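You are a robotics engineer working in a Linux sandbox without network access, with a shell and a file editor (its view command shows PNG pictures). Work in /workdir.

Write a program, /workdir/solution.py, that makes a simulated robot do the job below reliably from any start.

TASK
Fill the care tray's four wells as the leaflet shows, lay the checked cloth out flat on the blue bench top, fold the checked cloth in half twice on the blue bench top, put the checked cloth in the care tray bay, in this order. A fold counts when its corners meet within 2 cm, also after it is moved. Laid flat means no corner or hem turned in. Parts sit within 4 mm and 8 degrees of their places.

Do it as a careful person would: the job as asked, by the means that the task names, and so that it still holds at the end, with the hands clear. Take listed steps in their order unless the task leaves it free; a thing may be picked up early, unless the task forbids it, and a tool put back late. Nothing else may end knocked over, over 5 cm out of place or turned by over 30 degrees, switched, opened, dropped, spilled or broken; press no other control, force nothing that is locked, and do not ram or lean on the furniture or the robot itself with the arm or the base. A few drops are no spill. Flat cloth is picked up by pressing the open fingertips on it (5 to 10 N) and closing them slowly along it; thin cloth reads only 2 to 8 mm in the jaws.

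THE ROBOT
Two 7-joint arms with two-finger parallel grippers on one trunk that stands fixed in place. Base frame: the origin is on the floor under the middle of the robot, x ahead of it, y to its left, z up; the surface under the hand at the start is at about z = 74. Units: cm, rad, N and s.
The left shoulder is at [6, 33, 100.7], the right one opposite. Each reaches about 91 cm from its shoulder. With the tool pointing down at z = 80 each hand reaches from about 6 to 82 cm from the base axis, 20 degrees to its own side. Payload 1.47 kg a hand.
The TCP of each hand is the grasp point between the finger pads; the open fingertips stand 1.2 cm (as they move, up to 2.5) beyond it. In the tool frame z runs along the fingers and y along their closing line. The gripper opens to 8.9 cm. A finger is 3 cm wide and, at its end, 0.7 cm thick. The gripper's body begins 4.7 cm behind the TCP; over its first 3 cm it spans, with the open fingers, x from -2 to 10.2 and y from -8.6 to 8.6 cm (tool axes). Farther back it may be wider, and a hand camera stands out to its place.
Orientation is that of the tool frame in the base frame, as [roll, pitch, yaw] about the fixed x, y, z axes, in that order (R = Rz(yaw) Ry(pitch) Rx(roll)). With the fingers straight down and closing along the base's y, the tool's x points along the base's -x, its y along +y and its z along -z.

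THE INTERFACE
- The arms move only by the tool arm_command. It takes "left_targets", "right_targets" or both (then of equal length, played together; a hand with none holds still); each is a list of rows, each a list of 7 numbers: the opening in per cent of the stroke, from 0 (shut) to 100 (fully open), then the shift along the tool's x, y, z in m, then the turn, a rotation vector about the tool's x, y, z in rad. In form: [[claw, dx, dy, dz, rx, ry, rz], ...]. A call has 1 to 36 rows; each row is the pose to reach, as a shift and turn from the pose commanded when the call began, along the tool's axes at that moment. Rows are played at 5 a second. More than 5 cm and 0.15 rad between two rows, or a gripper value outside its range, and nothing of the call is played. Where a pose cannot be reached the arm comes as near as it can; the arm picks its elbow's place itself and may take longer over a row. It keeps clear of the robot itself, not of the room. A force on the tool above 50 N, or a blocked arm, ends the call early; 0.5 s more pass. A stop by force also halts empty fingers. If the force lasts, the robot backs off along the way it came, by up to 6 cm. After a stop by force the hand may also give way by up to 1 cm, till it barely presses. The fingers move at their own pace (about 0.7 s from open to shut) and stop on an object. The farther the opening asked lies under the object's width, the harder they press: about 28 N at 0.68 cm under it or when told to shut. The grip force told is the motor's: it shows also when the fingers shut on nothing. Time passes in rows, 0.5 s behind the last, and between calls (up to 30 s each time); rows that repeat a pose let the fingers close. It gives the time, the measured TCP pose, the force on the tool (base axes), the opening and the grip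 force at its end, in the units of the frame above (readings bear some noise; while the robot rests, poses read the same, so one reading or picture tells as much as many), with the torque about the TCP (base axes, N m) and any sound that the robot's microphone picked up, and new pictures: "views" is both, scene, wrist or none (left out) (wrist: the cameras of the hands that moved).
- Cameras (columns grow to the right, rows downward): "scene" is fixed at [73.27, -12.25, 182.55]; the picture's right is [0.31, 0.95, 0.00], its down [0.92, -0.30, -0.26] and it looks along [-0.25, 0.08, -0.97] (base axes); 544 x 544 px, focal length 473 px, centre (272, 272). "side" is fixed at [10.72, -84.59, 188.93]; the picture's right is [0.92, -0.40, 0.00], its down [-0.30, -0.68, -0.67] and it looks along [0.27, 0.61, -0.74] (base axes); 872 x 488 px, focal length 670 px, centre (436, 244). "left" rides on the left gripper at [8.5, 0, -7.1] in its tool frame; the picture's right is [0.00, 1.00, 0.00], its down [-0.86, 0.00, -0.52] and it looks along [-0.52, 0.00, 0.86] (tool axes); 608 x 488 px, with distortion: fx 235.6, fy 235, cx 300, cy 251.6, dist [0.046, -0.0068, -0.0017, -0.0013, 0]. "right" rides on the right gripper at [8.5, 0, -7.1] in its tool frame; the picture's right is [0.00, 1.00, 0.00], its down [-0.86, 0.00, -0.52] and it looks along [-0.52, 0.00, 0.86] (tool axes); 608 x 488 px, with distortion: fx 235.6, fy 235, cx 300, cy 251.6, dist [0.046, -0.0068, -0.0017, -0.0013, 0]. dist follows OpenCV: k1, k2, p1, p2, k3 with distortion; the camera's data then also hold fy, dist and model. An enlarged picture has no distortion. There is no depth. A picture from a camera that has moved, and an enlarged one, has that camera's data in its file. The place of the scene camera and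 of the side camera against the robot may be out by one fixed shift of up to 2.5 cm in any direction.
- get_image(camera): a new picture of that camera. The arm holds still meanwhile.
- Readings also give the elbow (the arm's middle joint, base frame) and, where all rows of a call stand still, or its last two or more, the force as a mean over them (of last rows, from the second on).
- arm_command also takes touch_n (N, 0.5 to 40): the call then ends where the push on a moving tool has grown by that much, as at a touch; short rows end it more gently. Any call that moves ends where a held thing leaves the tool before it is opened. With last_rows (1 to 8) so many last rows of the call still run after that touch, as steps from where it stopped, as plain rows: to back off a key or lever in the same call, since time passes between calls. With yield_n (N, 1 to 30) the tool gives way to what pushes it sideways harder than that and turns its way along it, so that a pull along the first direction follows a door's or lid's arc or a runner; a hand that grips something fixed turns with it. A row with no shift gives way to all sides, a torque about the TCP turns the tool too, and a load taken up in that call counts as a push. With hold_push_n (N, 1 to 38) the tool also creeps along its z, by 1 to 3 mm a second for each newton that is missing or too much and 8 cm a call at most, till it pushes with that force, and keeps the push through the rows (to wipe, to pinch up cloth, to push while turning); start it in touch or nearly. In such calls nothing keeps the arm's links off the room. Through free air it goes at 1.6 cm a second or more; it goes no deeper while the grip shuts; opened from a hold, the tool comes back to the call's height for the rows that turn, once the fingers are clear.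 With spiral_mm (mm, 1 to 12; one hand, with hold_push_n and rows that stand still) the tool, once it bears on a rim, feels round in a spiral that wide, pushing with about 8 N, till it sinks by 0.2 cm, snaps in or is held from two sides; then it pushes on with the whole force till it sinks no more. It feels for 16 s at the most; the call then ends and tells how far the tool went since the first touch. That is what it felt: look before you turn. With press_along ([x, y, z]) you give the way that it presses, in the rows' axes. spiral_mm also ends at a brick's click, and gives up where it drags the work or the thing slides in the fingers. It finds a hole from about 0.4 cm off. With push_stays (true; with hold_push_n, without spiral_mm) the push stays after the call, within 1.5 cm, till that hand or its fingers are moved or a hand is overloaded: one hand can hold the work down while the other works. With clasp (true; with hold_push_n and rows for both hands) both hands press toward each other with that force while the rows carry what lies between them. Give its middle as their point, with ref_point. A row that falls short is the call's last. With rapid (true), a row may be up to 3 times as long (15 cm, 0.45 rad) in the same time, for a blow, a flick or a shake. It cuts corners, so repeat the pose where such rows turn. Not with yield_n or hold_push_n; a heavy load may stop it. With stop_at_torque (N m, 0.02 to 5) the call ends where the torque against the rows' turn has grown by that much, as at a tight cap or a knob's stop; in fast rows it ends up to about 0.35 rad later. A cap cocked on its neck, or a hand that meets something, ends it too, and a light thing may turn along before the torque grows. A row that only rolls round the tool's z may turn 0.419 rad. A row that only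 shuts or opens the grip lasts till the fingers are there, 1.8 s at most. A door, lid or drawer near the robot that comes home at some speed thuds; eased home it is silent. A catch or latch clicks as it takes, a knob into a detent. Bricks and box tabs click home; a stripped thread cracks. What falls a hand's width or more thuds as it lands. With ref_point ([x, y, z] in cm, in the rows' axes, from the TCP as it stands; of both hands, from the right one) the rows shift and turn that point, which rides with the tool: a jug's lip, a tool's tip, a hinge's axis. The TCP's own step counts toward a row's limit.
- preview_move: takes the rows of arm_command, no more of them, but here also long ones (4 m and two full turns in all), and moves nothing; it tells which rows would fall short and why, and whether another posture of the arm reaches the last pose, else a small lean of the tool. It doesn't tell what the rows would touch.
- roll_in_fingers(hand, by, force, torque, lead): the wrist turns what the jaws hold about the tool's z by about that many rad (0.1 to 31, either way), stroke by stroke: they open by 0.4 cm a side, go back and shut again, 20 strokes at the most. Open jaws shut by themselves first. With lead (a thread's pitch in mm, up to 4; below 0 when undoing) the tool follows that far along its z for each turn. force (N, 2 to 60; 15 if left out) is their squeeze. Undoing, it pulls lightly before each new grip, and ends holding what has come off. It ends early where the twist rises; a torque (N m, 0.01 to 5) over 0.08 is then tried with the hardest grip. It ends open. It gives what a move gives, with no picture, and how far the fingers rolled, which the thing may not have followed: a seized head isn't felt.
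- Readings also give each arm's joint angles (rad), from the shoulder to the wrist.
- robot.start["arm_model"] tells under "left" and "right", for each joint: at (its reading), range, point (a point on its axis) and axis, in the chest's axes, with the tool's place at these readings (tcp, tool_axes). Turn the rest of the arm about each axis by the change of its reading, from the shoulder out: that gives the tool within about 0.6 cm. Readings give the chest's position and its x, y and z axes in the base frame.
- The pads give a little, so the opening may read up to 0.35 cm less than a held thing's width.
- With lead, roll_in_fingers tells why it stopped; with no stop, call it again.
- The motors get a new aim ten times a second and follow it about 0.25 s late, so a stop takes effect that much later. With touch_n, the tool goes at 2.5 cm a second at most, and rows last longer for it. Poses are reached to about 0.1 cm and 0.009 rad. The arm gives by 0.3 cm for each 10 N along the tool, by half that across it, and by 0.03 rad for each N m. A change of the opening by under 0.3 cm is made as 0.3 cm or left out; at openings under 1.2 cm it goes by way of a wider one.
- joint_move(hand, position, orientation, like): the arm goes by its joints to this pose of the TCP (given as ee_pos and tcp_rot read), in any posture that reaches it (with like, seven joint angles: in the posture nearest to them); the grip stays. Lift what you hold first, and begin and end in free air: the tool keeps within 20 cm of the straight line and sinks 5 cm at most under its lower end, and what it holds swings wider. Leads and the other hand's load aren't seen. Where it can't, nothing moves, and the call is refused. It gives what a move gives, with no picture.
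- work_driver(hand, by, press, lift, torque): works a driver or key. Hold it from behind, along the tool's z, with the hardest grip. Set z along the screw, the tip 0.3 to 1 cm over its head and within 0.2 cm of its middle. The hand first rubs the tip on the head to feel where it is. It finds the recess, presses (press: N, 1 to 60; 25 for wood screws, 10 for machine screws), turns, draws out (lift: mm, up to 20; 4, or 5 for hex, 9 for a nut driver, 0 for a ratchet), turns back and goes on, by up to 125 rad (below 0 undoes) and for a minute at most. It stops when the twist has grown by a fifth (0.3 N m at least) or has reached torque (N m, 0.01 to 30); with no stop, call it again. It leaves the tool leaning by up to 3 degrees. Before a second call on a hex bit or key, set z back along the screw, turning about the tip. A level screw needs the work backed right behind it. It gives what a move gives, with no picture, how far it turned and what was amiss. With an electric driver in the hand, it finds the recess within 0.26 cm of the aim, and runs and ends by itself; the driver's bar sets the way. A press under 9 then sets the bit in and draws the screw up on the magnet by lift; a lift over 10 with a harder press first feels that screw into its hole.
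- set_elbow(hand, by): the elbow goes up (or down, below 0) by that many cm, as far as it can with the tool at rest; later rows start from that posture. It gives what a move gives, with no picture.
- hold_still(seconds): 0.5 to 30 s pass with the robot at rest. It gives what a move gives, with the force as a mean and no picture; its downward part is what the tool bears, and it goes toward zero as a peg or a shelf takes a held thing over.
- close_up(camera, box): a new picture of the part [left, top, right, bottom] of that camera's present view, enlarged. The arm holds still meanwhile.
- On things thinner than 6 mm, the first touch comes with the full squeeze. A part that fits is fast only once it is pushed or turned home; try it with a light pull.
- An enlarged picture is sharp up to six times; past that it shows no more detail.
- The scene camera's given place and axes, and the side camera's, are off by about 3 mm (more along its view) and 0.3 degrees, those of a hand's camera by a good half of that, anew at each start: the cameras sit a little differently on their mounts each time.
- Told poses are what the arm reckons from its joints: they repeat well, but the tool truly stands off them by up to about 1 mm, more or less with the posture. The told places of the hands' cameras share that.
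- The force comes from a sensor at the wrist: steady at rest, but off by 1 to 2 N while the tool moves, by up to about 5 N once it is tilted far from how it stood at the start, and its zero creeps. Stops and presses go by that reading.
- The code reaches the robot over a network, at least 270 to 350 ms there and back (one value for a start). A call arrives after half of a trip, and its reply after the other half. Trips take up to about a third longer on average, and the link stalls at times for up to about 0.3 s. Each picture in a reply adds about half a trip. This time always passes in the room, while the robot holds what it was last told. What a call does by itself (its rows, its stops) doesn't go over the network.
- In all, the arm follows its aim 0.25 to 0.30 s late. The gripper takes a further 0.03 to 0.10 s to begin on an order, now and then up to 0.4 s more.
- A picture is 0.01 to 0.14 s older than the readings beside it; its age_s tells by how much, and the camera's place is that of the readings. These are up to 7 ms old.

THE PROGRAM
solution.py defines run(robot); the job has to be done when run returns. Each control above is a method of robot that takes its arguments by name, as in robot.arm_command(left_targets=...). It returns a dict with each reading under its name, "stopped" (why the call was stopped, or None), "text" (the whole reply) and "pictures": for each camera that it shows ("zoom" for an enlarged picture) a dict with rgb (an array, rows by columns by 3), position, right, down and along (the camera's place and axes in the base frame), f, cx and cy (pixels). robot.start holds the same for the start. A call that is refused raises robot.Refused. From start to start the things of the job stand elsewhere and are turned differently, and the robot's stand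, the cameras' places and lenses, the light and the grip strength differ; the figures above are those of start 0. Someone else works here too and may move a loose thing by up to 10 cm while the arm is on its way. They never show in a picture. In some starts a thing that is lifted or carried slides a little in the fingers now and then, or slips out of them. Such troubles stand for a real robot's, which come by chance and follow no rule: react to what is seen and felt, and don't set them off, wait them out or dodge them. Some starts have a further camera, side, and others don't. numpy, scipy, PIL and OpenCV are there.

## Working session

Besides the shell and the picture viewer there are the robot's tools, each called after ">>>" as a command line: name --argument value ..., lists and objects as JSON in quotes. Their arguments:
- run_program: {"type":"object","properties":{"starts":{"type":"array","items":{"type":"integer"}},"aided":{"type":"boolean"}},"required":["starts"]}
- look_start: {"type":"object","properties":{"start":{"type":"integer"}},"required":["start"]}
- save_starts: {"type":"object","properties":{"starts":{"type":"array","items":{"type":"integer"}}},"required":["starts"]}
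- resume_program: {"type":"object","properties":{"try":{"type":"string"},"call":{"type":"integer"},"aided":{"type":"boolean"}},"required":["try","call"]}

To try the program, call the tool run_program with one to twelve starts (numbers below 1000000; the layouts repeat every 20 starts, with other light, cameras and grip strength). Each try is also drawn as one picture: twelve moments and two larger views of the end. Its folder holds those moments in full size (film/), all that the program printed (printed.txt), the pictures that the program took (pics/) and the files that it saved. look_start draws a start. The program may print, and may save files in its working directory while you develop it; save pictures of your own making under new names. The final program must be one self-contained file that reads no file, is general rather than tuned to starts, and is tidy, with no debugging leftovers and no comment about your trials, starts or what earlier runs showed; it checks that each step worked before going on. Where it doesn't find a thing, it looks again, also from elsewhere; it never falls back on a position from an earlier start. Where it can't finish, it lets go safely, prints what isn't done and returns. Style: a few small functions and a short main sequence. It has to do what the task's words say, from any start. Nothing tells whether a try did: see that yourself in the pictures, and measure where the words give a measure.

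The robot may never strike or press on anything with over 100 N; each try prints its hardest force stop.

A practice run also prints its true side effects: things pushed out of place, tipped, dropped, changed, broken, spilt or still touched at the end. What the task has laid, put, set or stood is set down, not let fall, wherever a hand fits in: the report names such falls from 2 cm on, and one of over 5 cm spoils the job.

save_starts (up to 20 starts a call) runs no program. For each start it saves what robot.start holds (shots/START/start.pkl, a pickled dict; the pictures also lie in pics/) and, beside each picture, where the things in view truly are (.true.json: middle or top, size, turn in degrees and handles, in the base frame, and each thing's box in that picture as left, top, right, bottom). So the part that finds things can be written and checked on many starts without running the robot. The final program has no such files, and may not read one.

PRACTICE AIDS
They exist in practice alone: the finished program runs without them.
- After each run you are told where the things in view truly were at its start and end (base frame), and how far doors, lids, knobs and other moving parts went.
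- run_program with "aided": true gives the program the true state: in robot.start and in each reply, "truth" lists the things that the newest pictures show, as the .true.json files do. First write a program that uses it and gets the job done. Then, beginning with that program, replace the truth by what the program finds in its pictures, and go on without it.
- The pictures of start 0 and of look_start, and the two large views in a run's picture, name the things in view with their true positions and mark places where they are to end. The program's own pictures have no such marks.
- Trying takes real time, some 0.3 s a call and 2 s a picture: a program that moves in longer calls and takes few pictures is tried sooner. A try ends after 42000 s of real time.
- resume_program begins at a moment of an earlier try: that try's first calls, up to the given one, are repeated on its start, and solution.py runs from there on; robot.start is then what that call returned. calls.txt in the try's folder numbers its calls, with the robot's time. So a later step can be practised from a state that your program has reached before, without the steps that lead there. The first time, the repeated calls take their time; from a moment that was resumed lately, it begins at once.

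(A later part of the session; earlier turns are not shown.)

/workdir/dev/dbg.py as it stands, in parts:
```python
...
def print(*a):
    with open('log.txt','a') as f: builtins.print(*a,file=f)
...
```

View /workdir/runs/139_start192/film.png

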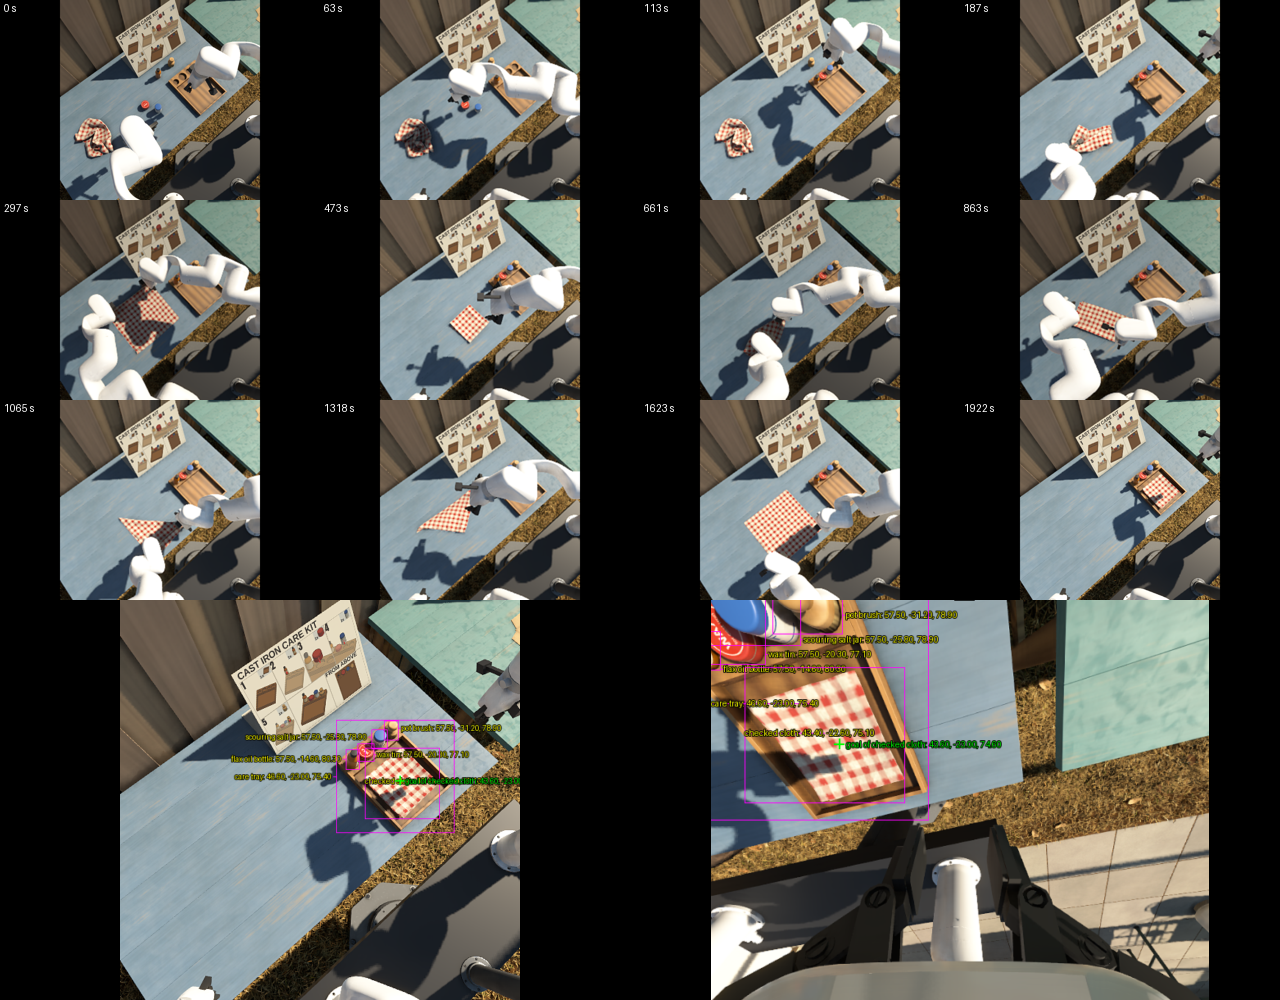

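```bash
cd /workdir; cp solution.py final_139.py; head -c 1500 runs/139_start192/calls.txt; echo; wc runs/139_start192/calls.txt; cat runs/139_start192/printed.txt; ls runs/139_start192/pics | wc -l; ls runs/139_start192/film; cat dev/t_hist.py; cat dev/dbg.py dev/r.py
```

```text
1 4.1 s joint_move
2 5.8 s arm_command
3 10.2 s joint_move
4 10.5 s close_up
5 23.2 s arm_command
6 23.5 s close_up
7 29.8 s arm_command
8 30.2 s close_up
9 31.9 s arm_command
10 32.2 s close_up
11 34.3 s arm_command
12 34.7 s close_up
13 36.6 s arm_command
14 40.7 s arm_command
15 42.9 s arm_command
16 46.8 s arm_command
17 49.2 s arm_command
18 50.5 s arm_command
19 51.9 s arm_command
20 53.4 s arm_command
21 53.8 s close_up
22 55.9 s arm_command
23 56.3 s close_up
24 58.7 s arm_command
25 59.1 s close_up
26 62.5 s arm_command
27 62.9 s close_up
28 64.8 s arm_command
29 67.0 s arm_command
30 69.3 s arm_command
31 76.8 s arm_command
32 79.2 s arm_command
33 80.5 s arm_command
34 82.0 s arm_command
35 83.3 s arm_command
36 83.6 s close_up
37 85.5 s arm_command
38 85.8 s close_up
39 88.9 s arm_command
40 89.2 s close_up
41 92.3 s arm_command
42 92.7 s close_up
43 94.3 s arm_command
44 98.2 s arm_command
45 100.1 s arm_command
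46 106.5 s arm_command
47 108.7 s arm_command
48 110.0 s arm_command
49 111.5 s arm_command
50 113.2 s arm_command
51 113.5 s close_up
52 115.4 s arm_command
53 115.8 s close_up
54 118.2 s arm_command
55 118.5 s close_up
56 120.7 s arm_command
57 121.0 s close_up
58 122.9 s arm_command
59 126.8 s arm_command
60 129.1 s arm_command
61 134.3 s arm_command
62 136.5 s arm_command
63 137.8 s arm_command
64 139.4 s arm_command
65 141.1 s arm_command
66 141.4 s close_up
67 143.3 s arm_command
68 143.7 s close_up
69 146.9 s joint_move
70 148.6 s arm_command
71 15
  728  2912 17333 runs/139_start192/calls.txt
Done: the wells are filled and the folded cloth lies in the bay.
178
00_0s.png
01_63s.png
02_113s.png
03_187s.png
04_297s.png
05_473s.png
06_661s.png
07_863s.png
08_1065s.png
09_1318s.png
10_1623s.png
11_1922s.png
import sys; sys.path.insert(0,'/workdir/dev')
from look2 import *
from multiprocessing import Pool
def one(a):
    s=a+': '
    for name,v,cl,tray in looks(a):
        s+='%s:%.0f'%(name.split(':')[1],100*cl.share)
        try:
            if cl.lies_folded(0): s+='F0'
            elif cl.lies_folded(1): s+='F1'
            elif cl.has_size(2,3):
                inb=tray.distance(cl.centre[None])[0]<0
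                s+=('F2' if cl.lies_folded(2) else 'f2[%s e%.2f]'%('size' if not cl.has_size(2) else '',cl.evenness()))+('B' if inb else '')+'(%.2f)'%cl.corner_flaw(270 if inb else 190)
        except Exception as e: s+='?'
        s+=' '
    return s
if __name__=='__main__':
    for s in Pool(4).map(one,sys.argv[1:]): print(s)
# ---- debugging helpers (not part of the final program)
import builtins
def print(*a):
    with open('log.txt','a') as f: builtins.print(*a,file=f)
def say(*a):
    print(*a); builtins.print(*a,end='; ')
def err(rig,part,well):
    try:
        t=tr(rig,part.name); print('  TRUE',part.name,np.round(np.array(t['centre'][:2])-well,2),'foot',t['foot_top_z'][0],'tilt',t['tilt'],'t',rig.now['t'])
    except Exception as e: pass
_call=Rig.call
_n=[0]
def _dbg_call(self,control,**a):
    _n[0]+=1; r=_call(self,control,**a)
    if r.get('truth'): self.truth=r['truth']
    if r.get('stopped'): print('   STOP call %d t=%s'%(_n[0],r.get('t')),r['stopped'][:90])
    sh=[k+': '+str(v)[:110] for k,v in r.items() if 'short' in k]
    if sh and control!='preview_move': print('   SHORT',sh)
    return r
Rig.call=_dbg_call
def tr(rig,name='checked cloth'):
    return [t for t in getattr(rig,'truth',None) or rig.robot.start['truth'] if t['name']==name][0]
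def cc(rig,tag=''):
    if 'truth' not in rig.robot.start: return
    c=tr(rig); print('  ',tag,'t',rig.now['t'],'corners',c['own_corners'],'open',c['lies_open'],'top',c['top_z']); return np.array(c['own_corners'])[:,:2]
def info(rig,hs=HANDS,tag=''):
    for h in hs: print('  ',tag,h,np.round(rig.at(h),1).tolist(),'F',rig.now[h+'_force'],'open',rig.opening(h),'ff',rig.now[h+'_finger_force'],'q',np.round(rig.now[h+'_joint angles'],1).tolist())
def fz(rig,hs=HANDS):
    for h in hs: rig.call('close_up',camera=h,box=[200,190,400,340])
def top(rig,h,xy):
    a=bearing(h,xy)
    if not rig.move({h:[spot(np.array(xy)-10.3*heading(a),30.4,a,100,31*heading(a))]}): print('top short')
    return rig.call('close_up',camera=h,box=[130,30,470,310])['pictures']['zoom']
def mism(k):
    d=lambda i,j: length(k[i,:2]-k[j,:2])
    return min((max(d(0,1),d(2,3)),max(d(0,3),d(1,2)))), max(d(i,j) for i in range(4) for j in range(i))
def show(rig,cloth,things):
    import pickle
    try: t=tr(rig); k=np.array(t['own_corners']); op=t['lies_open']
    except Exception: k=np.zeros((4,3)); op=None
    c,g=cloth.oblong(); m=mism(k)
    print('LOOK call',_n[0],'t',rig.now['t'],'area %.1f'%(100*cloth.share),'true',op,k.tolist(),'sides',np.linalg.norm(c-np.roll(c,1,0),axis=1).round(1),'gaps',g.round(1),'mism %.1f %.1f'%m,'blunt',cloth.bluntness().round(1),'even %.2f'%cloth.evenness())
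    builtins.print('%d: %.0f%%'%(_n[0],100*cloth.share)+(' (%.1f)'%(m[1] if m[1]<5 else m[0]) if 0<m[0]<5 else ''),end=' ')
    if len(_looks)>=ROUNDS: raise Trouble('debug cap')
    _looks.append(dict(call=_n[0],true=k,pic=_last[0],centre=cloth.centre,op=op,tray=tuple(things.tray))); pickle.dump(_looks,open('looks.pkl','wb'))
_looks=[]; _last=[None]
_snap=snapshot
def snapshot(*a,**k):
    _last[0]=v=_snap(*a,**k); _last[0]=dict(v.__dict__,rgb=v.rgb.astype('u1')); return v

def folded(rig,plan):
    if 'truth' not in rig.robot.start: return
    k=np.array(tr(rig)['own_corners']); print('  FOLDED ahead/side/z',np.c_[turned(k[:,:2]-plan.middle,-plan.direction),k[:,2]-74].round(1).tolist())
def tips(rig,corners,heights):
    if 'truth' not in rig.robot.start: return
    k=np.array(tr(rig)['own_corners']); o=[np.argmin(np.linalg.norm(corners-q[:2],axis=1)) for q in k]
    say('TIPS',heights[o].round(1).tolist(),(k[:,2]-74).round(1).tolist())
ROUNDS=40
```

View /workdir/runs/139_start220/film.png

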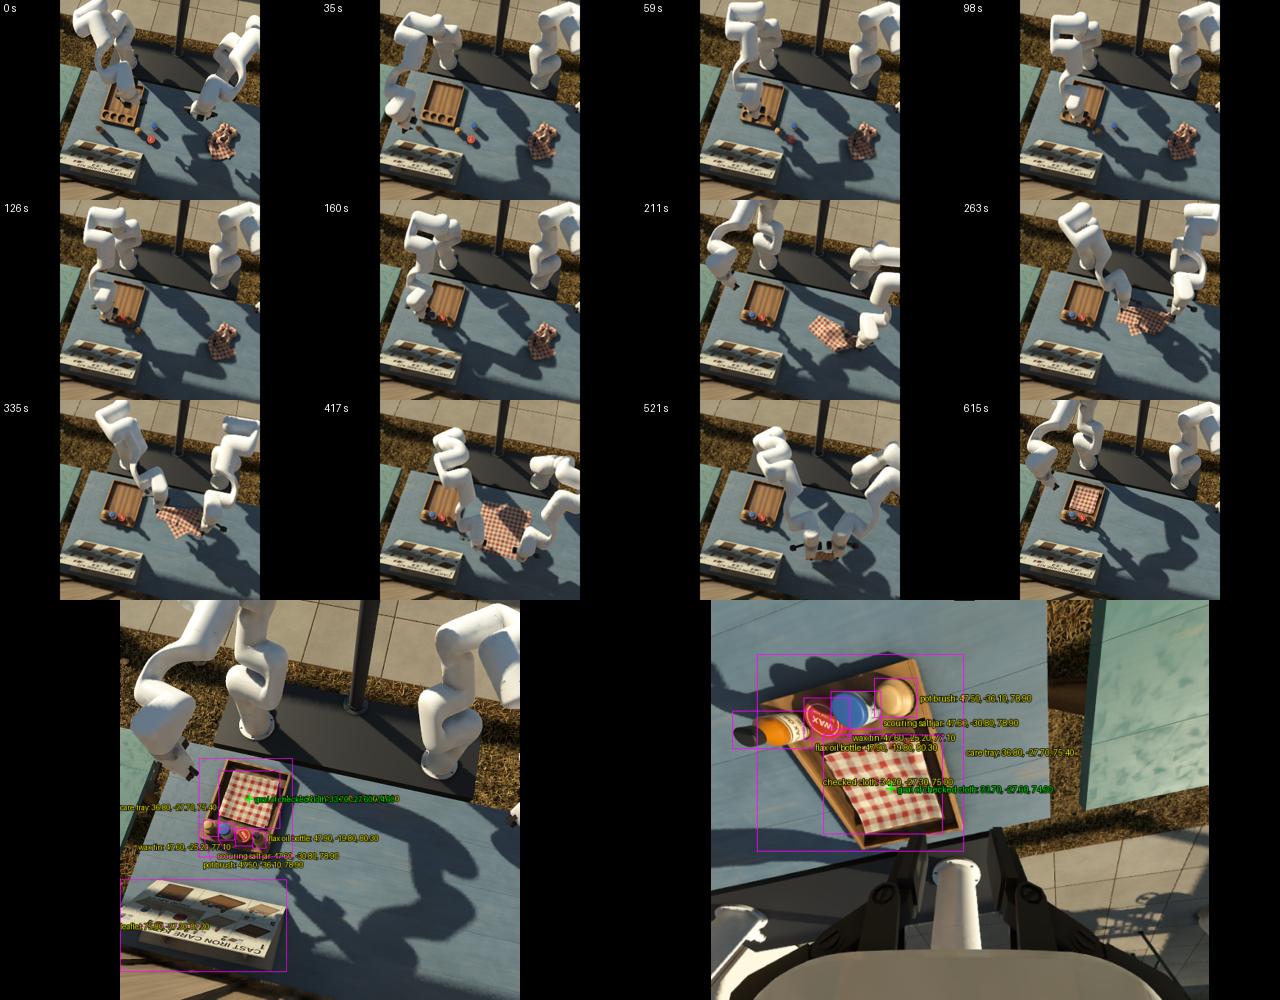

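```bash
cd /workdir; cat src/m3_find.py src/m4_fill.py
```

```text
# ---------------------------------------------------------------- finding the tray and the parts

# Where a part is: its middle, the height of what it rests on, and where its top points if it has fallen over.
Lie = namedtuple("Lie", "xy base fallen")
LOOKOUTS = np.array([(52., -25), (60, -8), (60, -42), (42, -35), (45, 5)])
CLOTH_LOOKOUTS = np.array([(52., 35), (55, 5), (42, -30), (35, 25), (70, 25), (50, 55)])


class Tray(namedtuple("Tray", "centre turn")):
    def place(self, point):
        return self.centre + turned(point, self.turn)

    def distance(self, xy, centre=(0, 0), half=TRAY):
        """How far places lie outside the tray, or outside a given oblong of it."""
        return (np.abs(turned(xy - self.place(centre), -self.turn)) - half).max(-1)


def find_tray(view, near, placed):
    """The tray by its outline, its empty wells and the tops of the parts placed in the others, or None."""
    shapes = [(oblong(TRAY), RIM, 0.4)]
    for part in PARTS:
        height, radius = part.rounds[0] if part in placed else (RIM - WELL_FLOOR, part.radius + PLAY)
        shapes.append((circle(radius, part.well), WELL_FLOOR + height, 0.15))
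    places = grid(near, 30, 0.2)

    def match(turn):
        return peak(sum(weight * edge_match(view, shape, height, places, turn) for shape, height, weight in shapes), places)

    centre, score, turn = max(((*match(turn), turn) for turn in range(-40, 41, 2)), key=lambda found: found[1])
    return Tray(centre, turn) if score > 0.47 else None


def find_leaflet(view, tray):
    """The x of the leaflet's foot and the y of its left end, or None."""
    places = grid(tray.centre + [TRAY[0] + 37, 0], 35, 0.5)
    warm, _, light = view.tints(places, 0)
    paper = ndimage.binary_closing((warm - 0.1 * light > 0.1) & (light > -2), np.ones((3, 7)))
    paper = ndimage.binary_opening(paper, np.ones((4, 40)))
    rows = np.flatnonzero(paper[:, len(places) // 2])
    if not len(rows):
        return None
    return places[rows[0], 0, 0] - 0.5, places[0, np.flatnonzero(paper[rows[0]:rows[0] + 4].any(0))[-1], 1]


def disc_mean(values, radius, cell, hole=0.0):
    """The mean of a map over a disc or ring round each of its places."""
    distance = np.linalg.norm(grid(0, radius, cell), axis=2)
    kernel = ((distance <= radius) & (distance >= hole)).astype(np.float32)
    return cv2.filter2D(values.astype(np.float32), -1, kernel / kernel.sum())


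def largest(mask):
    labels, count = ndimage.label(mask)
    return labels == 1 + np.argmax(np.bincount(labels.ravel())[1:]) if count else mask


def bare_bench(view, places):
    warm, green, light = view.tints(places, 0)
    return (warm < 0.17) & (np.abs(green) < 0.08) & (light > -1.8)


def bench_top(view, places):
    """Which places lie within the part of the bench that the picture shows."""
    bare = largest(ndimage.binary_opening(bare_bench(view, places), np.ones((7, 7))))
    hull = np.zeros(bare.shape, np.uint8)
    if bare.any():
        cv2.fillConvexPoly(hull, cv2.convexHull(cv2.findNonZero(bare.astype(np.uint8))), 1)
    return hull > 0


def top_colour(part, warm, green, light):
    """How well tints fit a part's cap, lid or knob."""
    if part is BOTTLE:
        return ramp(warm, 0.85, 0.6) * ramp(warm, -0.1, 0.1) * ramp(light, 0.5, 0.2)
    if part is TIN:
        return ramp(green, -0.1, -0.25)
    if part is JAR:
        return ramp(warm - 0.28 * light, -0.1, -0.4)
    return ramp(warm, 0.2, 0.45) * ramp(warm, 1.5, 1.2) * ramp(green, -0.15, -0.05)


def body_colour(part, warm, green, _):
    if part is BOTTLE:
        return ramp(warm, 0.7, 1.2) * ramp(green, -0.25, -0.15)
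    return ramp(warm, 0.2, 0.45) if part is BRUSH else ramp(warm, 0, 0.15)


def rounds_match(view, rounds, base, places):
    return np.mean([edge_match(view, circle(radius), base + height, places) for height, radius in rounds], axis=0)


def likeness(view, part, places, base, fallen):
    """How much the picture looks as if the part stood, or lay that way, at each place."""
    def share(colour, along, size):
        """The share of that colour round the point so far up the part."""
        if fallen is None:
            seen = view.tints(places, base + along)
        else:
            seen = view.tints(places + (along - part.height / 2) * heading(fallen), base + part.radius + 0.5)
        return disc_mean(colour(part, *seen), size, cell_of(places))

    if fallen is None:
        colours = share(top_colour, *part.rounds[0])
        if part in (BOTTLE, BRUSH):
            colours *= ramp(share(body_colour, 0.6 * part.height, part.radius), 0, 0.25 if part is BOTTLE else 0.9)
        edge = rounds_match(view, part.rounds, base, places)
    else:
        colours = share(top_colour, part.height - 0.7, 0.6)
        for along in (0.8, 0.65 * part.height):
            colours *= ramp(share(body_colour, along, 0.8), 0, 0.7)
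        body = oblong(np.array([part.body / 2, part.radius]), ((part.body - part.height) / 2, 0))
        edge = edge_match(view, body[250:], base + part.radius, places, fallen)
    if part is TIN:
        colours = ramp(colours, 0.3, 0.7)
    return colours * ramp(ndimage.maximum_filter(edge, 2), -0.1, 0.65)


class Things:
    """What is known of the bench, the tray, the leaflet, the parts and the cloth's place."""

    def __init__(self):
        self.tray = self.leaflet = None
        self.parts, self.handled, self.placed = {}, set(), set()
        self.near_edge, self.left_edge, self.near_ends = np.inf, -np.inf, []
        self.cloth = CLOTH_LOOKOUTS[0]

    def note_bench(self, view, centre):
        """Adds what a picture shows of the bench. Its near edge is the nearest line at which it is often seen to end."""
        places = grid(centre, 44, 0.4)
        bare = largest(ndimage.binary_opening(bare_bench(view, places), np.ones((4, 4))))
        if bare.any():
            x, y = np.where(bare, places[..., 0], np.inf).min(0), np.where(bare, places[..., 1], -np.inf).max(1)
            self.near_ends = ends = np.sort(np.r_[self.near_ends, x[np.isfinite(x)]])
            often = ends.searchsorted(ends + 0.1) - ends.searchsorted(ends - 0.7)
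            self.near_edge = 0.9 + ends[np.argmax(often > often.max() / 3)]
            self.left_edge = max(self.left_edge, np.percentile(y[np.isfinite(y)], 75))

    def note_placed(self, parts):
        self.placed |= set(parts)
        self.parts.update({part: Lie(self.tray.place(part.well), WELL_FLOOR, None) for part in self.placed})

    def others(self, part):
        return {other: lie for other, lie in self.parts.items() if other is not part}

    def footings(self, view, part, places):
        """For the bench, the bay and the block of wells: its height, and how well a part could rest on each place."""
        free = np.ones(places.shape[:2])
        for other, lie in self.others(part).items():
            free *= np.linalg.norm(places - lie.xy, axis=2) > other.radius + part.radius - 1
        bench = ramp(disc_mean(bare_bench(view, places), part.radius + 3, cell_of(places), part.radius + 0.5), 0.1, 0.4)
        bench *= self.tray.distance(places) > part.radius - 1
        bench *= (places[..., 0] < self.leaflet[0] - 1) | (places[..., 1] > self.leaflet[1] + 2)
        if np.ptp(places[..., 0]) > 30:
            bench *= ndimage.binary_erosion(bench_top(view, places), iterations=5)
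        bay = self.tray.distance(places, BAY, BAY_HALF) < 0.5 - part.radius
        block = (self.tray.distance(places) < 0) & (self.tray.distance(places, BAY, BAY_HALF) > 0)
        on_wood = free * (0.65 if part is BRUSH else 0.85)
        return (0, free * bench), (BAY_FLOOR, on_wood * bay), (RIM, on_wood * block)

    def find_part(self, view, part, near, reach, standing=False, to_beat=0.5):
        """Notes where a part is and returns how well it shows there, or 0.

        A part that has been in the hand may have fallen anywhere."""
        places = grid(near, reach, 0.2)
        footings = self.footings(view, part, places)
        guesses = [(*footing, None) for footing in footings[:3 if part in self.handled else 1]]
        if part in self.handled and not standing:
            guesses += [(*footing, fallen) for footing in footings[:2] for fallen in range(0, 360, 15 if reach > 15 else 6)]
        best = 0
        for base, footing, fallen in guesses:
            if footing.max() > max(best, to_beat):
                xy, score = peak(footing * likeness(view, part, places, base, fallen), places)
                if score > max(best, to_beat):
                    best, self.parts[part] = score, Lie(xy, base, fallen)
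        if DEBUG: print('   find', part.name, best and (np.round(self.parts[part].xy, 1), *self.parts[part][1:]), round(best, 2))
        return best

    def room(self, points, part=None):
        """How far each set of points stays from everything but the given part."""
        xy, height = points[..., :2], points[..., 2]
        foot, end = self.leaflet
        tray = np.maximum(self.tray.distance(xy), -self.tray.distance(xy, BAY, BAY_HALF))
        gaps = [np.maximum(tray, height - RIM),
                np.max([foot + 0.36 * height - xy[..., 0], xy[..., 1] - end, height - 27], axis=0)]
        for other, lie in self.others(part).items():
            radius = other.radius if lie.fallen is None else other.height / 2
            gaps.append(np.maximum(np.linalg.norm(xy - lie.xy, axis=-1) - radius, height - lie.base - other.height))
        return np.min(gaps, axis=(0, -1))

    def free_bench(self, xy):
        """How far places lie within the free part of the bench."""
        foot, end = self.leaflet
        return np.min([xy[..., 0] - self.near_edge, self.left_edge - xy[..., 1], self.tray.distance(xy),
                       xy[..., 1] - self.tray.centre[1], np.maximum(foot - xy[..., 0], xy[..., 1] - end)], axis=0)


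def rise(rig, hand, height):
    if rig.at(hand)[2] < height - 1:
        rig.move({hand: [rig.shifted(hand, up=height - rig.at(hand)[2])]})


def survey(rig, things, first=0):
    """Finds the tray, the leaflet and the loose parts, from as many places as it takes."""
    rise(rig, "right", 20)
    things.tray = things.leaflet = None
    things.parts, views = {}, []
    sure = {part: 0.5 for part in (TIN, JAR, BOTTLE, BRUSH) if part not in things.placed}
    for lookout in np.roll(LOOKOUTS, -first, axis=0):
        rig.swing("right", vantage(lookout, 34, 0, 100, 31))
        views.append((snapshot(rig, "right", lookout, 44), lookout))
        things.tray = things.tray or find_tray(*views[-1], things.placed)
        things.leaflet = things.leaflet or things.tray and find_leaflet(views[-1][0], things.tray)
        if things.leaflet:
            things.note_bench(*views[-1])
            things.note_placed([])
            for (view, centre), part in product(views, sure):
                if sure[part] < 0.8:
                    sure[part] = max(sure[part], things.find_part(view, part, centre, 44, to_beat=sure[part]))
            views = []
            if all(score >= 0.8 for score in sure.values()):
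                break
    if not things.leaflet:
        raise Trouble("the tray and its leaflet are not to be seen")


# ---------------------------------------------------------------- filling the wells

HOVER = 10.0         # the fingertips' height over what the camera measures


def jaws(width):
    return float(np.clip(100 * width / STROKE, 0, 100))


def hand_points(s):
    """Points on the outside of the fingers, the gripper's body, the wrist and the camera at a spot."""
    half = s[4] * STROKE / 200
    fingers = [(x, side * (half + out), z) for x in (-1.5, 0, 1.5) for side in (-1, 1)
               for out, z in ((0.7, 2.3), (1.2, 0), (2.2, -2.3))]
    body = [(x, y * (half + 4.2), -4.7) for x in (-2, 2, 6, 10.5) for y in np.linspace(-1, 1, 7)]
    wrist = [(*(5 * heading(angle)), z) for angle in range(0, 360, 45) for z in (-11, -17, -23)]
    camera = list(product((8.5, 12), (-2, 2), (-8, -11)))
    position, axes = tool_pose(s)
    return position - [0, 0, BENCH_Z] + np.array(fingers + body + wrist + camera) @ axes.T


def plan_grasp(things, part):
    """The grasp with the most room round the hand and the part square in the jaws.

    A fallen part is taken with the fingers leaning toward its foot, so that it can be stood up."""
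    xy, base, fallen = things.parts[part]
    outward = bearing("right", xy)
    if fallen is None:
        choices = [spot(xy, base + part.hold, outward + turn, jaws(2 * part.radius + 1.6))
                   for turn in range(-160, 161, 10)]
    else:
        xy = xy + (0.7 * part.body - part.height / 2) * heading(fallen)
        yaws = outward + np.clip(wrap(np.array([fallen, fallen + 180]) - outward), -165, 165)
        choices = [spot(xy, base + 1, yaw, jaws(2 * part.radius + 2), -lean * heading(fallen))
                   for yaw, lean in ((yaws[0], 28), (yaws[0], 16), (yaws[0], 0), (yaws[1], 0))]

    def merit(s):
        liking = -0.002 * abs(s[3] + 90) if fallen is None else -0.03 * s[5:] @ heading(fallen)
        return min(things.room(hand_points(s), part), 2) - 0.15 * abs(s[5:] @ heading(s[3] + 90)) + liking

    return max((reaching("right", s) for s in choices), key=merit)


def hover(rig, s, height):
    """Takes the right hand high over the parts to a spot at that height."""
    goal = s.copy()
    goal[2] = height
    rise(rig, "right", RIM + HOVER)
    if not rig.move({"right": [goal]}, step=4.5, rest=1):
        rise(rig, "right", 20)
        rig.swing("right", spot(SHOULDER["right"][:2] + 40 * heading(bearing("right", s)), 22, s[3], s[4]))
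        rig.move({"right": [goal]}, rest=1)


def measure(view, rounds, base, near, reach, to_beat=0.4):
    """The exact middle of something round, or None."""
    places = grid(near, reach, 0.03)
    centre, score = peak(rounds_match(view, rounds, base, places), places)
    if DEBUG: print('   measure', np.round(centre, 2), round(score, 2))
    return centre if score > to_beat else None


def sight_well(rig, things, part, yaw=-90):
    """The middle of a part's well, seen from straight over it."""
    for _ in range(3):
        well = things.tray.place(part.well)
        hover(rig, spot(well, 0, things.tray.turn + yaw, 80), RIM + HOVER)
        seen = measure(snapshot(rig, "right", well, 6, RIM), [(RIM, part.radius + PLAY)], 0, well, 1.2)
        if seen is not None:
            return seen
        survey(rig, things)
    raise Trouble(f"the well of the {part.name} is not to be seen")


def calibrate(rig, things):
    """Finds the right camera's offset on its mount by seeing one well from opposite sides."""
    first, second = (sight_well(rig, things, TIN, yaw) for yaw in (90, -90))
    error = rig.pose("right")[1].T @ np.r_[(first - second) / 2, 0]
    if DEBUG: print('  lens', error.round(2))
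    if length(error) < 0.8:
        rig.lens_error["right"] += error


def aim(rig, things, part):
    """Brings the open hand over a part and returns the grasp, or None if the part is not there.

    Whether a part stands or has fallen is judged with the camera straight over it."""
    standing = part not in things.handled
    for _ in range(5):
        before, grasp = things.parts[part], plan_grasp(things, part)
        top = before.base + part.height
        hover(rig, grasp if standing else vantage(before.xy, 0, bearing("right", before.xy), 80), top + HOVER)
        view = snapshot(rig, "right", before.xy, 10, top / 2)
        if not things.find_part(view, part, before.xy, 6, standing):
            return None
        xy, base, fallen = things.parts[part]
        if length(xy - before.xy) > 1.2:
            continue
        if fallen is not None:
            grasp = plan_grasp(things, part)
            hover(rig, grasp, top + HOVER)
            return grasp
        xy = measure(view, part.rounds, base, xy, 0.8) if standing else None
        if xy is not None:
            grasp[:3] = *xy, base + part.hold
            return grasp
        standing = True
    return None


def holds(rig, part):
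    return abs(rig.opening("right") - 2 * part.radius + 0.15) < 0.4


def grip_part(rig, part, closed):
    width = 2 * part.radius + (-0.7 if closed else 1.2)
    rig.move({"right": [rig.shifted("right", grip=jaws(width))]}, rest=2 * closed)
    return holds(rig, part)


def pick(rig, things, part):
    """Grips a part. Returns the grasp, or None with the hand open."""
    grasp = aim(rig, things, part) if part in things.parts else None
    if grasp is None:
        return None
    things.handled.add(part)
    over = grasp + [0, 0, part.height - part.hold + 1, 0, 0, 0, 0]
    if (rig.move({"right": [over]}, step=3) and rig.move({"right": [grasp]}, step=0.5, rest=1, touch_n=5)
            and grip_part(rig, part, True)):
        if DEBUG: info(rig, ['right'], 'grip')
        return grasp
    grip_part(rig, part, False)
    return None


def carry(rig, things, part, end):
    """Takes the held part to a spot, by the lowest way that keeps it and the hand clear."""
    start = rig.at("right")
    foot = np.c_[part.radius * circle(1)[::30, :2], np.zeros(12)]
    ahead, across = heading(things.tray.turn), heading(things.tray.turn + 90)
    along = (start[:2] - end[:2]) @ across
    detours = [((0, 0), (0, 0)), (-8 * across, -8 * across)]
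    detours += [(out * ahead + share * along * across, out * ahead) for share in (0, 1) for out in (8, -9)]
    for lift, detour in ((lift, detour) for lift in (RIM + 1.2, 9.5, 12.5) for detour in detours):
        way = np.array([start, end, end, end])
        way[1:3, :2] += detour
        way[:, 2] = lift + part.hold
        samples = np.vstack([np.linspace(a, b, 20) for a, b in zip(way, way[1:])])
        if all(things.room(np.vstack([hand_points(s), foot + [s[0], s[1], lift]]), part) > 0.7 for s in samples):
            break
    else:
        way[1:3, :2] = end[:2]
    if DEBUG: print('  way', np.round(way[:, :4]).tolist())
    return rig.move({"right": [*way, end]}, step=2, rest=2) and holds(rig, part)


def set_down(rig, part, depth):
    """Lowers the held part till it bears, and lets go."""
    rig.move({"right": [rig.shifted("right", up=-depth)]}, step=0.4, touch_n=3)
    grip_part(rig, part, False)


def insert(rig, part, end):
    """Lowers the held part into its well, feeling for the hole if it meets the rim."""
    def sunk():
        return RIM + part.hold - rig.at("right")[2] > 0.8

    if DEBUG: err(rig, part, end[:2])
    seat = end.copy()
    seat[2] = max(part.hold + WELL_FLOOR - 0.3, RIM - 0.2)
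    rig.move({"right": [seat]}, step=0.4, touch_n=3)
    if DEBUG: info(rig, ['right'], 'down')
    if not sunk() and holds(rig, part):
        rig.play({"right": [rig.at("right")] * 5}, hold_push_n=8, spiral_mm=4)
        if DEBUG: info(rig, ['right'], 'spiral'); say('SPIRAL', part.name)
    return sunk()


def seated(rig, things, part):
    """Whether a part stands in its well. Only at that height do two views of it agree."""
    well, top = things.tray.place(part.well), WELL_FLOOR + part.height
    yaw, seen = things.tray.turn - 90, []
    for aside in (6, -4):
        hover(rig, vantage(well + aside * heading(yaw), 0, yaw, 80), top + HOVER)
        seen.append(measure(snapshot(rig, "right", well, 6, top / 2), part.rounds, WELL_FLOOR, well, 1.2, 0.3))
    return all(xy is not None for xy in seen) and length(seen[0] - seen[1]) < 0.5


def place(rig, things, part, grasp, well):
    """Takes the held part to its well. True if it is seen to stand in there; else it goes back where it was."""
    yaw = things.tray.turn - 90
    end = spot(well, RIM + part.hold + 0.6, yaw, rig.grip["right"], (grasp[5:] @ heading(grasp[3])) * heading(yaw))
    if carry(rig, things, part, end) and insert(rig, part, end):
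        grip_part(rig, part, False)
        left_at = rig.at("right")
        if seated(rig, things, part):
            return True
        hover(rig, left_at, WELL_FLOOR + part.height + 3)
        rig.move({"right": [left_at]}, step=0.5, touch_n=5)
        grip_part(rig, part, True)
    back = spot(grasp[:2], grasp[2] + 1.5, grasp[3], rig.grip["right"], grasp[5:])
    if holds(rig, part) and carry(rig, things, part, back):
        set_down(rig, part, 2)
    else:
        grip_part(rig, part, False)
    return False


def stand_up(rig, things, part, grasp):
    """Stands the held, fallen part on free bench; if the grasp does not allow it, lays it there to be taken anew."""
    fallen, grip = things.parts[part].fallen, rig.grip["right"]
    lean = -grasp[5:] @ heading(fallen)
    places = [things.tray.place((x, y)) for x in (6, 11) for y in (22, 26, 31)]
    if lean > 12:
        ends = [spot(xy, 0.7 * part.body + 1.5, 0, grip, (90 - lean, 0)) for xy in places]
    else:
        ends = [spot(xy, 2.5, grasp[3] - fallen + 90, grip, turned(grasp[5:], 90 - fallen)) for xy in places]
    end = max(ends, key=lambda s: min(things.room(np.vstack([hand_points(s), [*s[:2], 0]]), part), 5))
    lifted, over = rig.at("right"), end.copy()
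    lifted[2] = over[2] = 14
    turning = np.r_[over[:5], turned(lifted[5:], over[3] - lifted[3])]
    if rig.move({"right": [lifted, turning, over, end]}, step=2.5, rest=1) and holds(rig, part):
        set_down(rig, part, 3)
        rig.move({"right": [rig.shifted("right", -7 * rig.pose("right")[1][:2, 2], 4)]}, step=2)
    elif holds(rig, part):
        set_down(rig, part, rig.at("right")[2])
    rise(rig, "right", 20)


def fill_well(rig, things, part):
    for attempt in range(10):
        well = sight_well(rig, things, part)
        grasp = pick(rig, things, part)
        if grasp is not None and things.parts[part].fallen is not None:
            if DEBUG: say('STANDUP', part.name)
            stand_up(rig, things, part, grasp)
        elif grasp is not None and place(rig, things, part, grasp, well):
            break
        if DEBUG: say('RETRY', part.name, rig.now['t']); err(rig, part, np.zeros(2))
        survey(rig, things, attempt)
        if part in things.handled and seated(rig, things, part):
            break
    else:
        raise Trouble(f"the {part.name} is not in its well")
    things.note_placed([part])
```

```bash
cd /workdir; cat > dev/seq.py <<'E'
import sys
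for r in sys.argv[1:]:
    t0=0; line=''
    for l in open(f'/workdir/runs/{r}/calls.txt'):
        n,t,_,c=l.split()[:4]; t=float(t)
        k=dict(arm_command='a',joint_move='J',close_up='C',preview_move='P')[c]
        line+=f'{k}{t-t0:.1f} ' if k in 'aJ' else k+' '
        if k=='C': print(line,f'[{n} @{t:.0f}]'); line=''
        t0=t
    print(line)
E
python3 dev/seq.py 139_start192 | sed -n '20,200p'; cat dev/look2.py; timeout 300 python3 dev/t_hist.py 139_192 139_221
```

```text
J3.2 a1.7 J1.7 a1.7 C  [73 @152]
J2.0 C  [75 @155]
P a2.1 a1.7 a2.1 a4.4 a1.5 a8.3 a1.4 a1.7 a7.7 a1.7 a1.9 a1.5 J3.1 J2.5 a1.7 C  [92 @200]
J2.1 C  [94 @202]
P a6.3 a1.9 a2.2 a10.7 a1.5 a5.7 a3.9 a1.9 a6.6 a1.4 a2.0 a1.5 J2.6 a1.5 J3.8 a1.1 C  [112 @258]
P a6.7 a1.9 a2.1 a9.1 a2.0 a5.1 a2.0 a6.5 a1.7 a1.9 a1.5 J3.3 a2.3 J4.2 a1.6 C  [129 @312]
a6.7 a1.9 a2.9 a1.5 a1.5 J2.5 a1.1 a1.5 J3.8 a1.6 C  [140 @338]
a7.3 a2.7 a2.9 a2.3 a1.7 J3.0 a1.7 a1.7 J4.1 a1.6 C  [151 @367]
J2.2 C  [153 @369]
P P a3.7 a2.5 a2.1 a4.7 a1.5 a5.1 a1.6 a4.2 a1.7 a1.8 a2.3 J2.9 a1.7 a1.5 J2.1 a1.6 C  [172 @417]
P a5.3 a1.9 a1.1 a2.1 a9.5 a1.5 a2.7 a2.7 a3.9 a1.7 a3.7 a1.5 a1.9 a1.5 J5.5 a1.6 a1.5 J4.0 a1.7 C  [193 @474]
J2.2 C  [195 @476]
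J2.4 C  [197 @479]
P a5.4 a1.9 a2.3 a9.1 a1.5 a3.9 a1.3 a1.3 a1.9 a1.3 J2.6 a1.3 J3.6 a1.7 C  [213 @521]
J3.3 a1.7 P a3.8 a1.7 a2.1 a9.3 a2.3 a6.7 a1.7 a7.7 a1.6 a1.9 a1.6 J3.3 J2.3 a1.1 C  [231 @574]
J2.9 a1.7 J1.8 a1.6 C  [236 @582]
P a2.2 a1.7 a2.3 a5.4 a1.5 a8.1 a1.7 a7.7 a1.7 a1.9 a1.5 J3.1 J3.1 a1.9 C  [252 @627]
J2.7 a1.7 J1.9 a1.6 C  [257 @636]
P a4.5 a1.8 a2.1 a13.7 a1.5 a6.1 a1.4 a1.9 a6.5 a2.1 a2.7 a1.5 J3.1 a1.5 J3.9 a1.6 C  [275 @694]
P a4.0 a2.5 a3.1 a13.5 a2.1 a5.5 a1.9 a6.5 a1.6 a1.9 a1.5 J3.1 a1.6 J2.4 a1.6 C  [292 @749]
a6.7 a1.9 a2.9 a1.5 a1.5 J2.5 a1.1 a1.5 J3.8 a1.6 C  [303 @774]
a6.6 a1.9 a2.9 a2.3 a1.5 J3.2 a1.7 a1.6 J4.1 a1.6 C  [314 @802]
J2.0 C  [316 @805]
P P a4.0 a2.4 a2.3 a8.5 a1.5 a4.9 a1.7 a4.3 a1.4 a1.9 a1.5 J2.9 a1.7 a1.6 J2.1 a1.7 C  [335 @855]
J1.5 C  [337 @857]
P a3.7 a2.6 a2.3 a8.5 a1.7 a6.1 a1.9 a6.5 a2.7 a2.0 a1.5 J3.0 a1.5 J2.7 a1.7 C  [354 @908]
J2.5 C  [356 @911]
J5.0 a1.7 P a3.9 a1.7 a2.1 a9.3 a1.5 a8.1 a1.5 a1.7 a8.5 a1.7 a1.9 a1.5 J2.7 J2.3 a1.7 C  [375 @968]
P a5.9 a2.5 a3.1 a9.9 a1.5 a6.0 a2.4 a1.9 a7.2 a1.7 a2.1 a1.5 J2.9 a1.7 J3.4 a1.1 C  [393 @1025]
J1.6 C  [395 @1027]
P a4.1 a2.6 a2.3 a8.9 a1.5 a4.9 a1.3 a1.9 a6.5 a2.7 a2.6 a1.5 J3.9 a2.3 J3.9 a1.6 C  [413 @1082]
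J2.4 C  [415 @1084]
P a3.6 a1.7 a2.6 a8.7 a1.5 a6.3 a2.6 a1.9 a6.5 a2.3 a1.9 a1.5 J3.0 a2.2 J3.1 a1.2 C  [433 @1137]
J2.5 C  [435 @1140]
J4.0 a2.5 P a5.9 a2.5 a2.1 a10.3 a1.5 a8.1 a1.3 a1.7 a7.8 a1.7 a1.9 a2.3 J3.3 J2.4 a1.6 C  [454 @1202]
P a6.2 a2.6 a2.2 a8.5 a1.5 a5.6 a1.9 a1.9 a7.3 a1.7 a2.1 a1.5 J3.2 a2.3 J4.3 a1.7 C  [472 @1259]
J2.4 C  [474 @1261]
P a6.2 a1.7 a2.3 a9.1 a1.5 a5.9 a2.1 a1.9 a6.5 a1.7 a1.9 a1.5 J3.1 a1.7 J3.5 a1.7 C  [492 @1316]
J2.5 C  [494 @1319]
P a3.6 a2.5 a2.3 a5.3 a1.5 a7.0 a2.0 a5.9 a1.7 a1.9 a1.5 J2.7 a1.5 J3.8 a1.1 C  [511 @1365]
J2.7 C  [513 @1368]
P a3.8 a1.7 a3.1 a9.1 a1.5 a6.0 a1.9 a1.9 a6.5 a1.7 a1.9 a1.5 J2.9 a1.5 J1.8 a1.7 C  [531 @1419]
a6.8 a2.1 a2.9 a1.6 a1.5 J3.3 a1.6 a2.3 J4.1 a1.6 C  [542 @1447]
a6.7 a2.0 a2.8 a1.6 a1.4 J1.8 a2.7 a1.3 J3.9 a1.6 C  [553 @1474]
J1.9 C  [555 @1476]
P a6.6 a1.7 a2.2 a9.2 a1.4 a4.9 a1.8 a1.9 a6.5 a2.7 a1.9 a1.5 J3.2 a1.6 J3.4 a1.7 C  [573 @1530]
P a5.3 a1.8 a2.3 a9.5 a1.5 a6.1 a2.1 a1.9 a6.5 a1.7 a1.9 a1.5 J2.7 a1.4 J3.9 a1.6 C  [591 @1583]
a6.9 a1.9 a2.9 a2.3 a1.6 J2.9 a1.7 a1.5 J3.5 a2.5 C  [602 @1611]
a6.9 a1.9 a2.9 a1.7 a1.5 J2.4 a1.7 a1.4 J4.0 a1.2 C  [613 @1637]
J2.9 a1.1 a3.3 a1.5 a2.3 a8.9 a2.0 a2.5 a3.0 a1.3 a1.3 a1.9 a1.2 J2.9 J3.1 a2.4 C  [630 @1679]
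a7.5 a2.0 a2.9 a2.3 a1.6 J3.1 a1.6 a2.3 J3.5 a2.5 C  [641 @1709]
a6.9 a1.9 a2.9 a1.5 a1.5 J2.3 a1.1 a1.5 J3.9 a1.7 C  [652 @1734]
J2.1 C  [654 @1737]
P P a3.7 a1.9 a2.2 a9.2 a1.4 a6.4 a2.7 a4.0 a1.8 a1.9 a1.5 J2.7 a1.6 a1.5 J2.2 a1.6 C  [673 @1790]
P a5.3 a1.9 a1.1 a2.2 a8.7 a1.5 a2.7 a7.9 a3.8 a1.7 a4.0 a1.5 a2.0 a1.5 J5.1 a1.1 a1.5 J4.0 a1.7 C  [694 @1851]
J2.2 C  [696 @1853]
J2.7 C  [698 @1856]
a10.6 a1.8 a2.3 a3.5 a2.0 a8.2 a1.7 a1.8 a1.5 J3.6 a1.1 C  [710 @1895]
a5.1 C  [712 @1900]
a2.1 C  [714 @1903]
a2.3 C  [716 @1905]
a2.0 C  [718 @1908]
a2.3 C  [720 @1910]
a1.9 C  [722 @1912]
a2.3 C  [724 @1915]
a1.9 C  [726 @1917]
J3.4 a1.7 
"""looks of an unaided run: python3 dev/look2.py cols w 104_149[:a,b,c]"""
import sys; sys.path.insert(0,'/workdir/dev')
from t_cloth import *
import json,glob
from PIL import Image
B={0:(53,5),1:(53,5),2:(63,10),12:(63,10),3:(58,0),6:(58,0),7:(58,0),4:(68,10),13:(68,10),15:(68,10),5:(68,-10),8:(73,0),9:(68,5),10:(68,-5),16:(68,-5),11:(53,0),14:(58,-5),17:(63,0),18:(53,-10),19:(58,10)}
def looks(a):
    r,*c=a.split(':'); n=int(r.split('_')[1]); d='/workdir/runs/'+r.replace('_','_start'); b=np.array(B[n%20]); tray=Tray(b+(-16.4,-33),0)
    for f in sorted(glob.glob(d+'/pics/*zoom.json'),key=lambda f:int(f.split('/')[-1].split('_')[0])):
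        i=int(f.split('/')[-1].split('_')[0])
        if c and str(i) not in c[0].split(','): continue
        j=json.load(open(f)); p=np.array(j['position'])
        if p[2]>110 and not (np.linalg.norm(LOOKOUTS-p[:2],axis=1).min()<0.7 and abs(j['right'][0])<0.03):
            j['rgb']=np.array(Image.open(f[:-4]+'png').convert('RGB')); v=View(j)
            cl=Cloth(v,grid(p[:2],32,.1),tray,b[0]-34)
            if cl.share>SCRAP: yield f'{r}:{i}',v,cl,tray
if __name__=='__main__':
    ims=[]
    for a in sys.argv[3:]:
        for name,v,cl,tray in looks(a):
            ims.append(draw(v,cl.centre,23,name,np.zeros((4,3)),tuple(tray))); print(name.split(':')[1],'%.0f'%(100*cl.share),end='; ')
    sheet(ims,int(sys.argv[1]),int(sys.argv[2]))
139_192: 93:32 95:33 117:32 119:33 141:69 161:93 174:102F0 186:102F0 188:96 209:53F1 233:27F2(0.66) 235:27F2(0.67) 237:27F2(0.68) 254:26F2(0.80) 274:23f2[size e0.10](1.52) 279:22f2[size e0.13](1.69) 297:38 302:39 321:81 340:93 352:101F0 363:101F0 365:95 385:54 387:54 405:47 408:47 428:40 447:43 449:43 468:44 470:45 489:44 491:43 511:37 530:43 532:42 550:41 553:40 570:36 572:36 591:91 602:94 614:47 616:47 634:77 653:92 664:102 676:102 693:98 705:102 716:102F0 718:95 737:54F1 759:27F2(0.46) 761:27F2(0.32) 776:27F2B(0.46) 
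139_221: 93:29 115:35 117:36 139:75 160:74 180:98 193:101F0 205:102F0 207:96 228:53F1 252:32 254:32 274:49 276:49 293:49 313:49 315:49 332:49 351:54 353:54 372:35 390:32 410:37 429:48 431:48 450:87 461:97 473:98 487:95 499:99 510:99 525:95 536:99 548:100F0 550:95 563:100 580:97 598:96 610:101 621:101 636:96 647:99 649:94 669:52F1 686:49 688:49 707:45 709:45 727:49 746:51 748:50 766:34 768:35 787:43 789:42 805:43 822:43 839:75 857:95 868:99F0 879:100F0 881:96 901:52F1 923:34 925:34 944:51 946:51 962:52 981:47 983:48 1001:62 1018:95 1030:100F0 1041:101F0 1043:96 1062:52F1 1079:49 1081:49 1099:47 1101:47 1119:34 1121:35 1140:42 1142:41 1160:31 1162:31 1181:35 1183:37 1202:45 1204:45 1222:40 1240:42 1242:42 1261:41 1263:41 1281:31 1283:31 1302:45 1305:46 1323:57 1341:65 1359:64 1378:76 1396:78 1414:94 1425:98 1437:100F0 1439:95 1448:100F0 1450:95 1469:52F1 1490:27F2(0.20) 1492:27F2(0.31) 1507:26F2B(0.38) 
```

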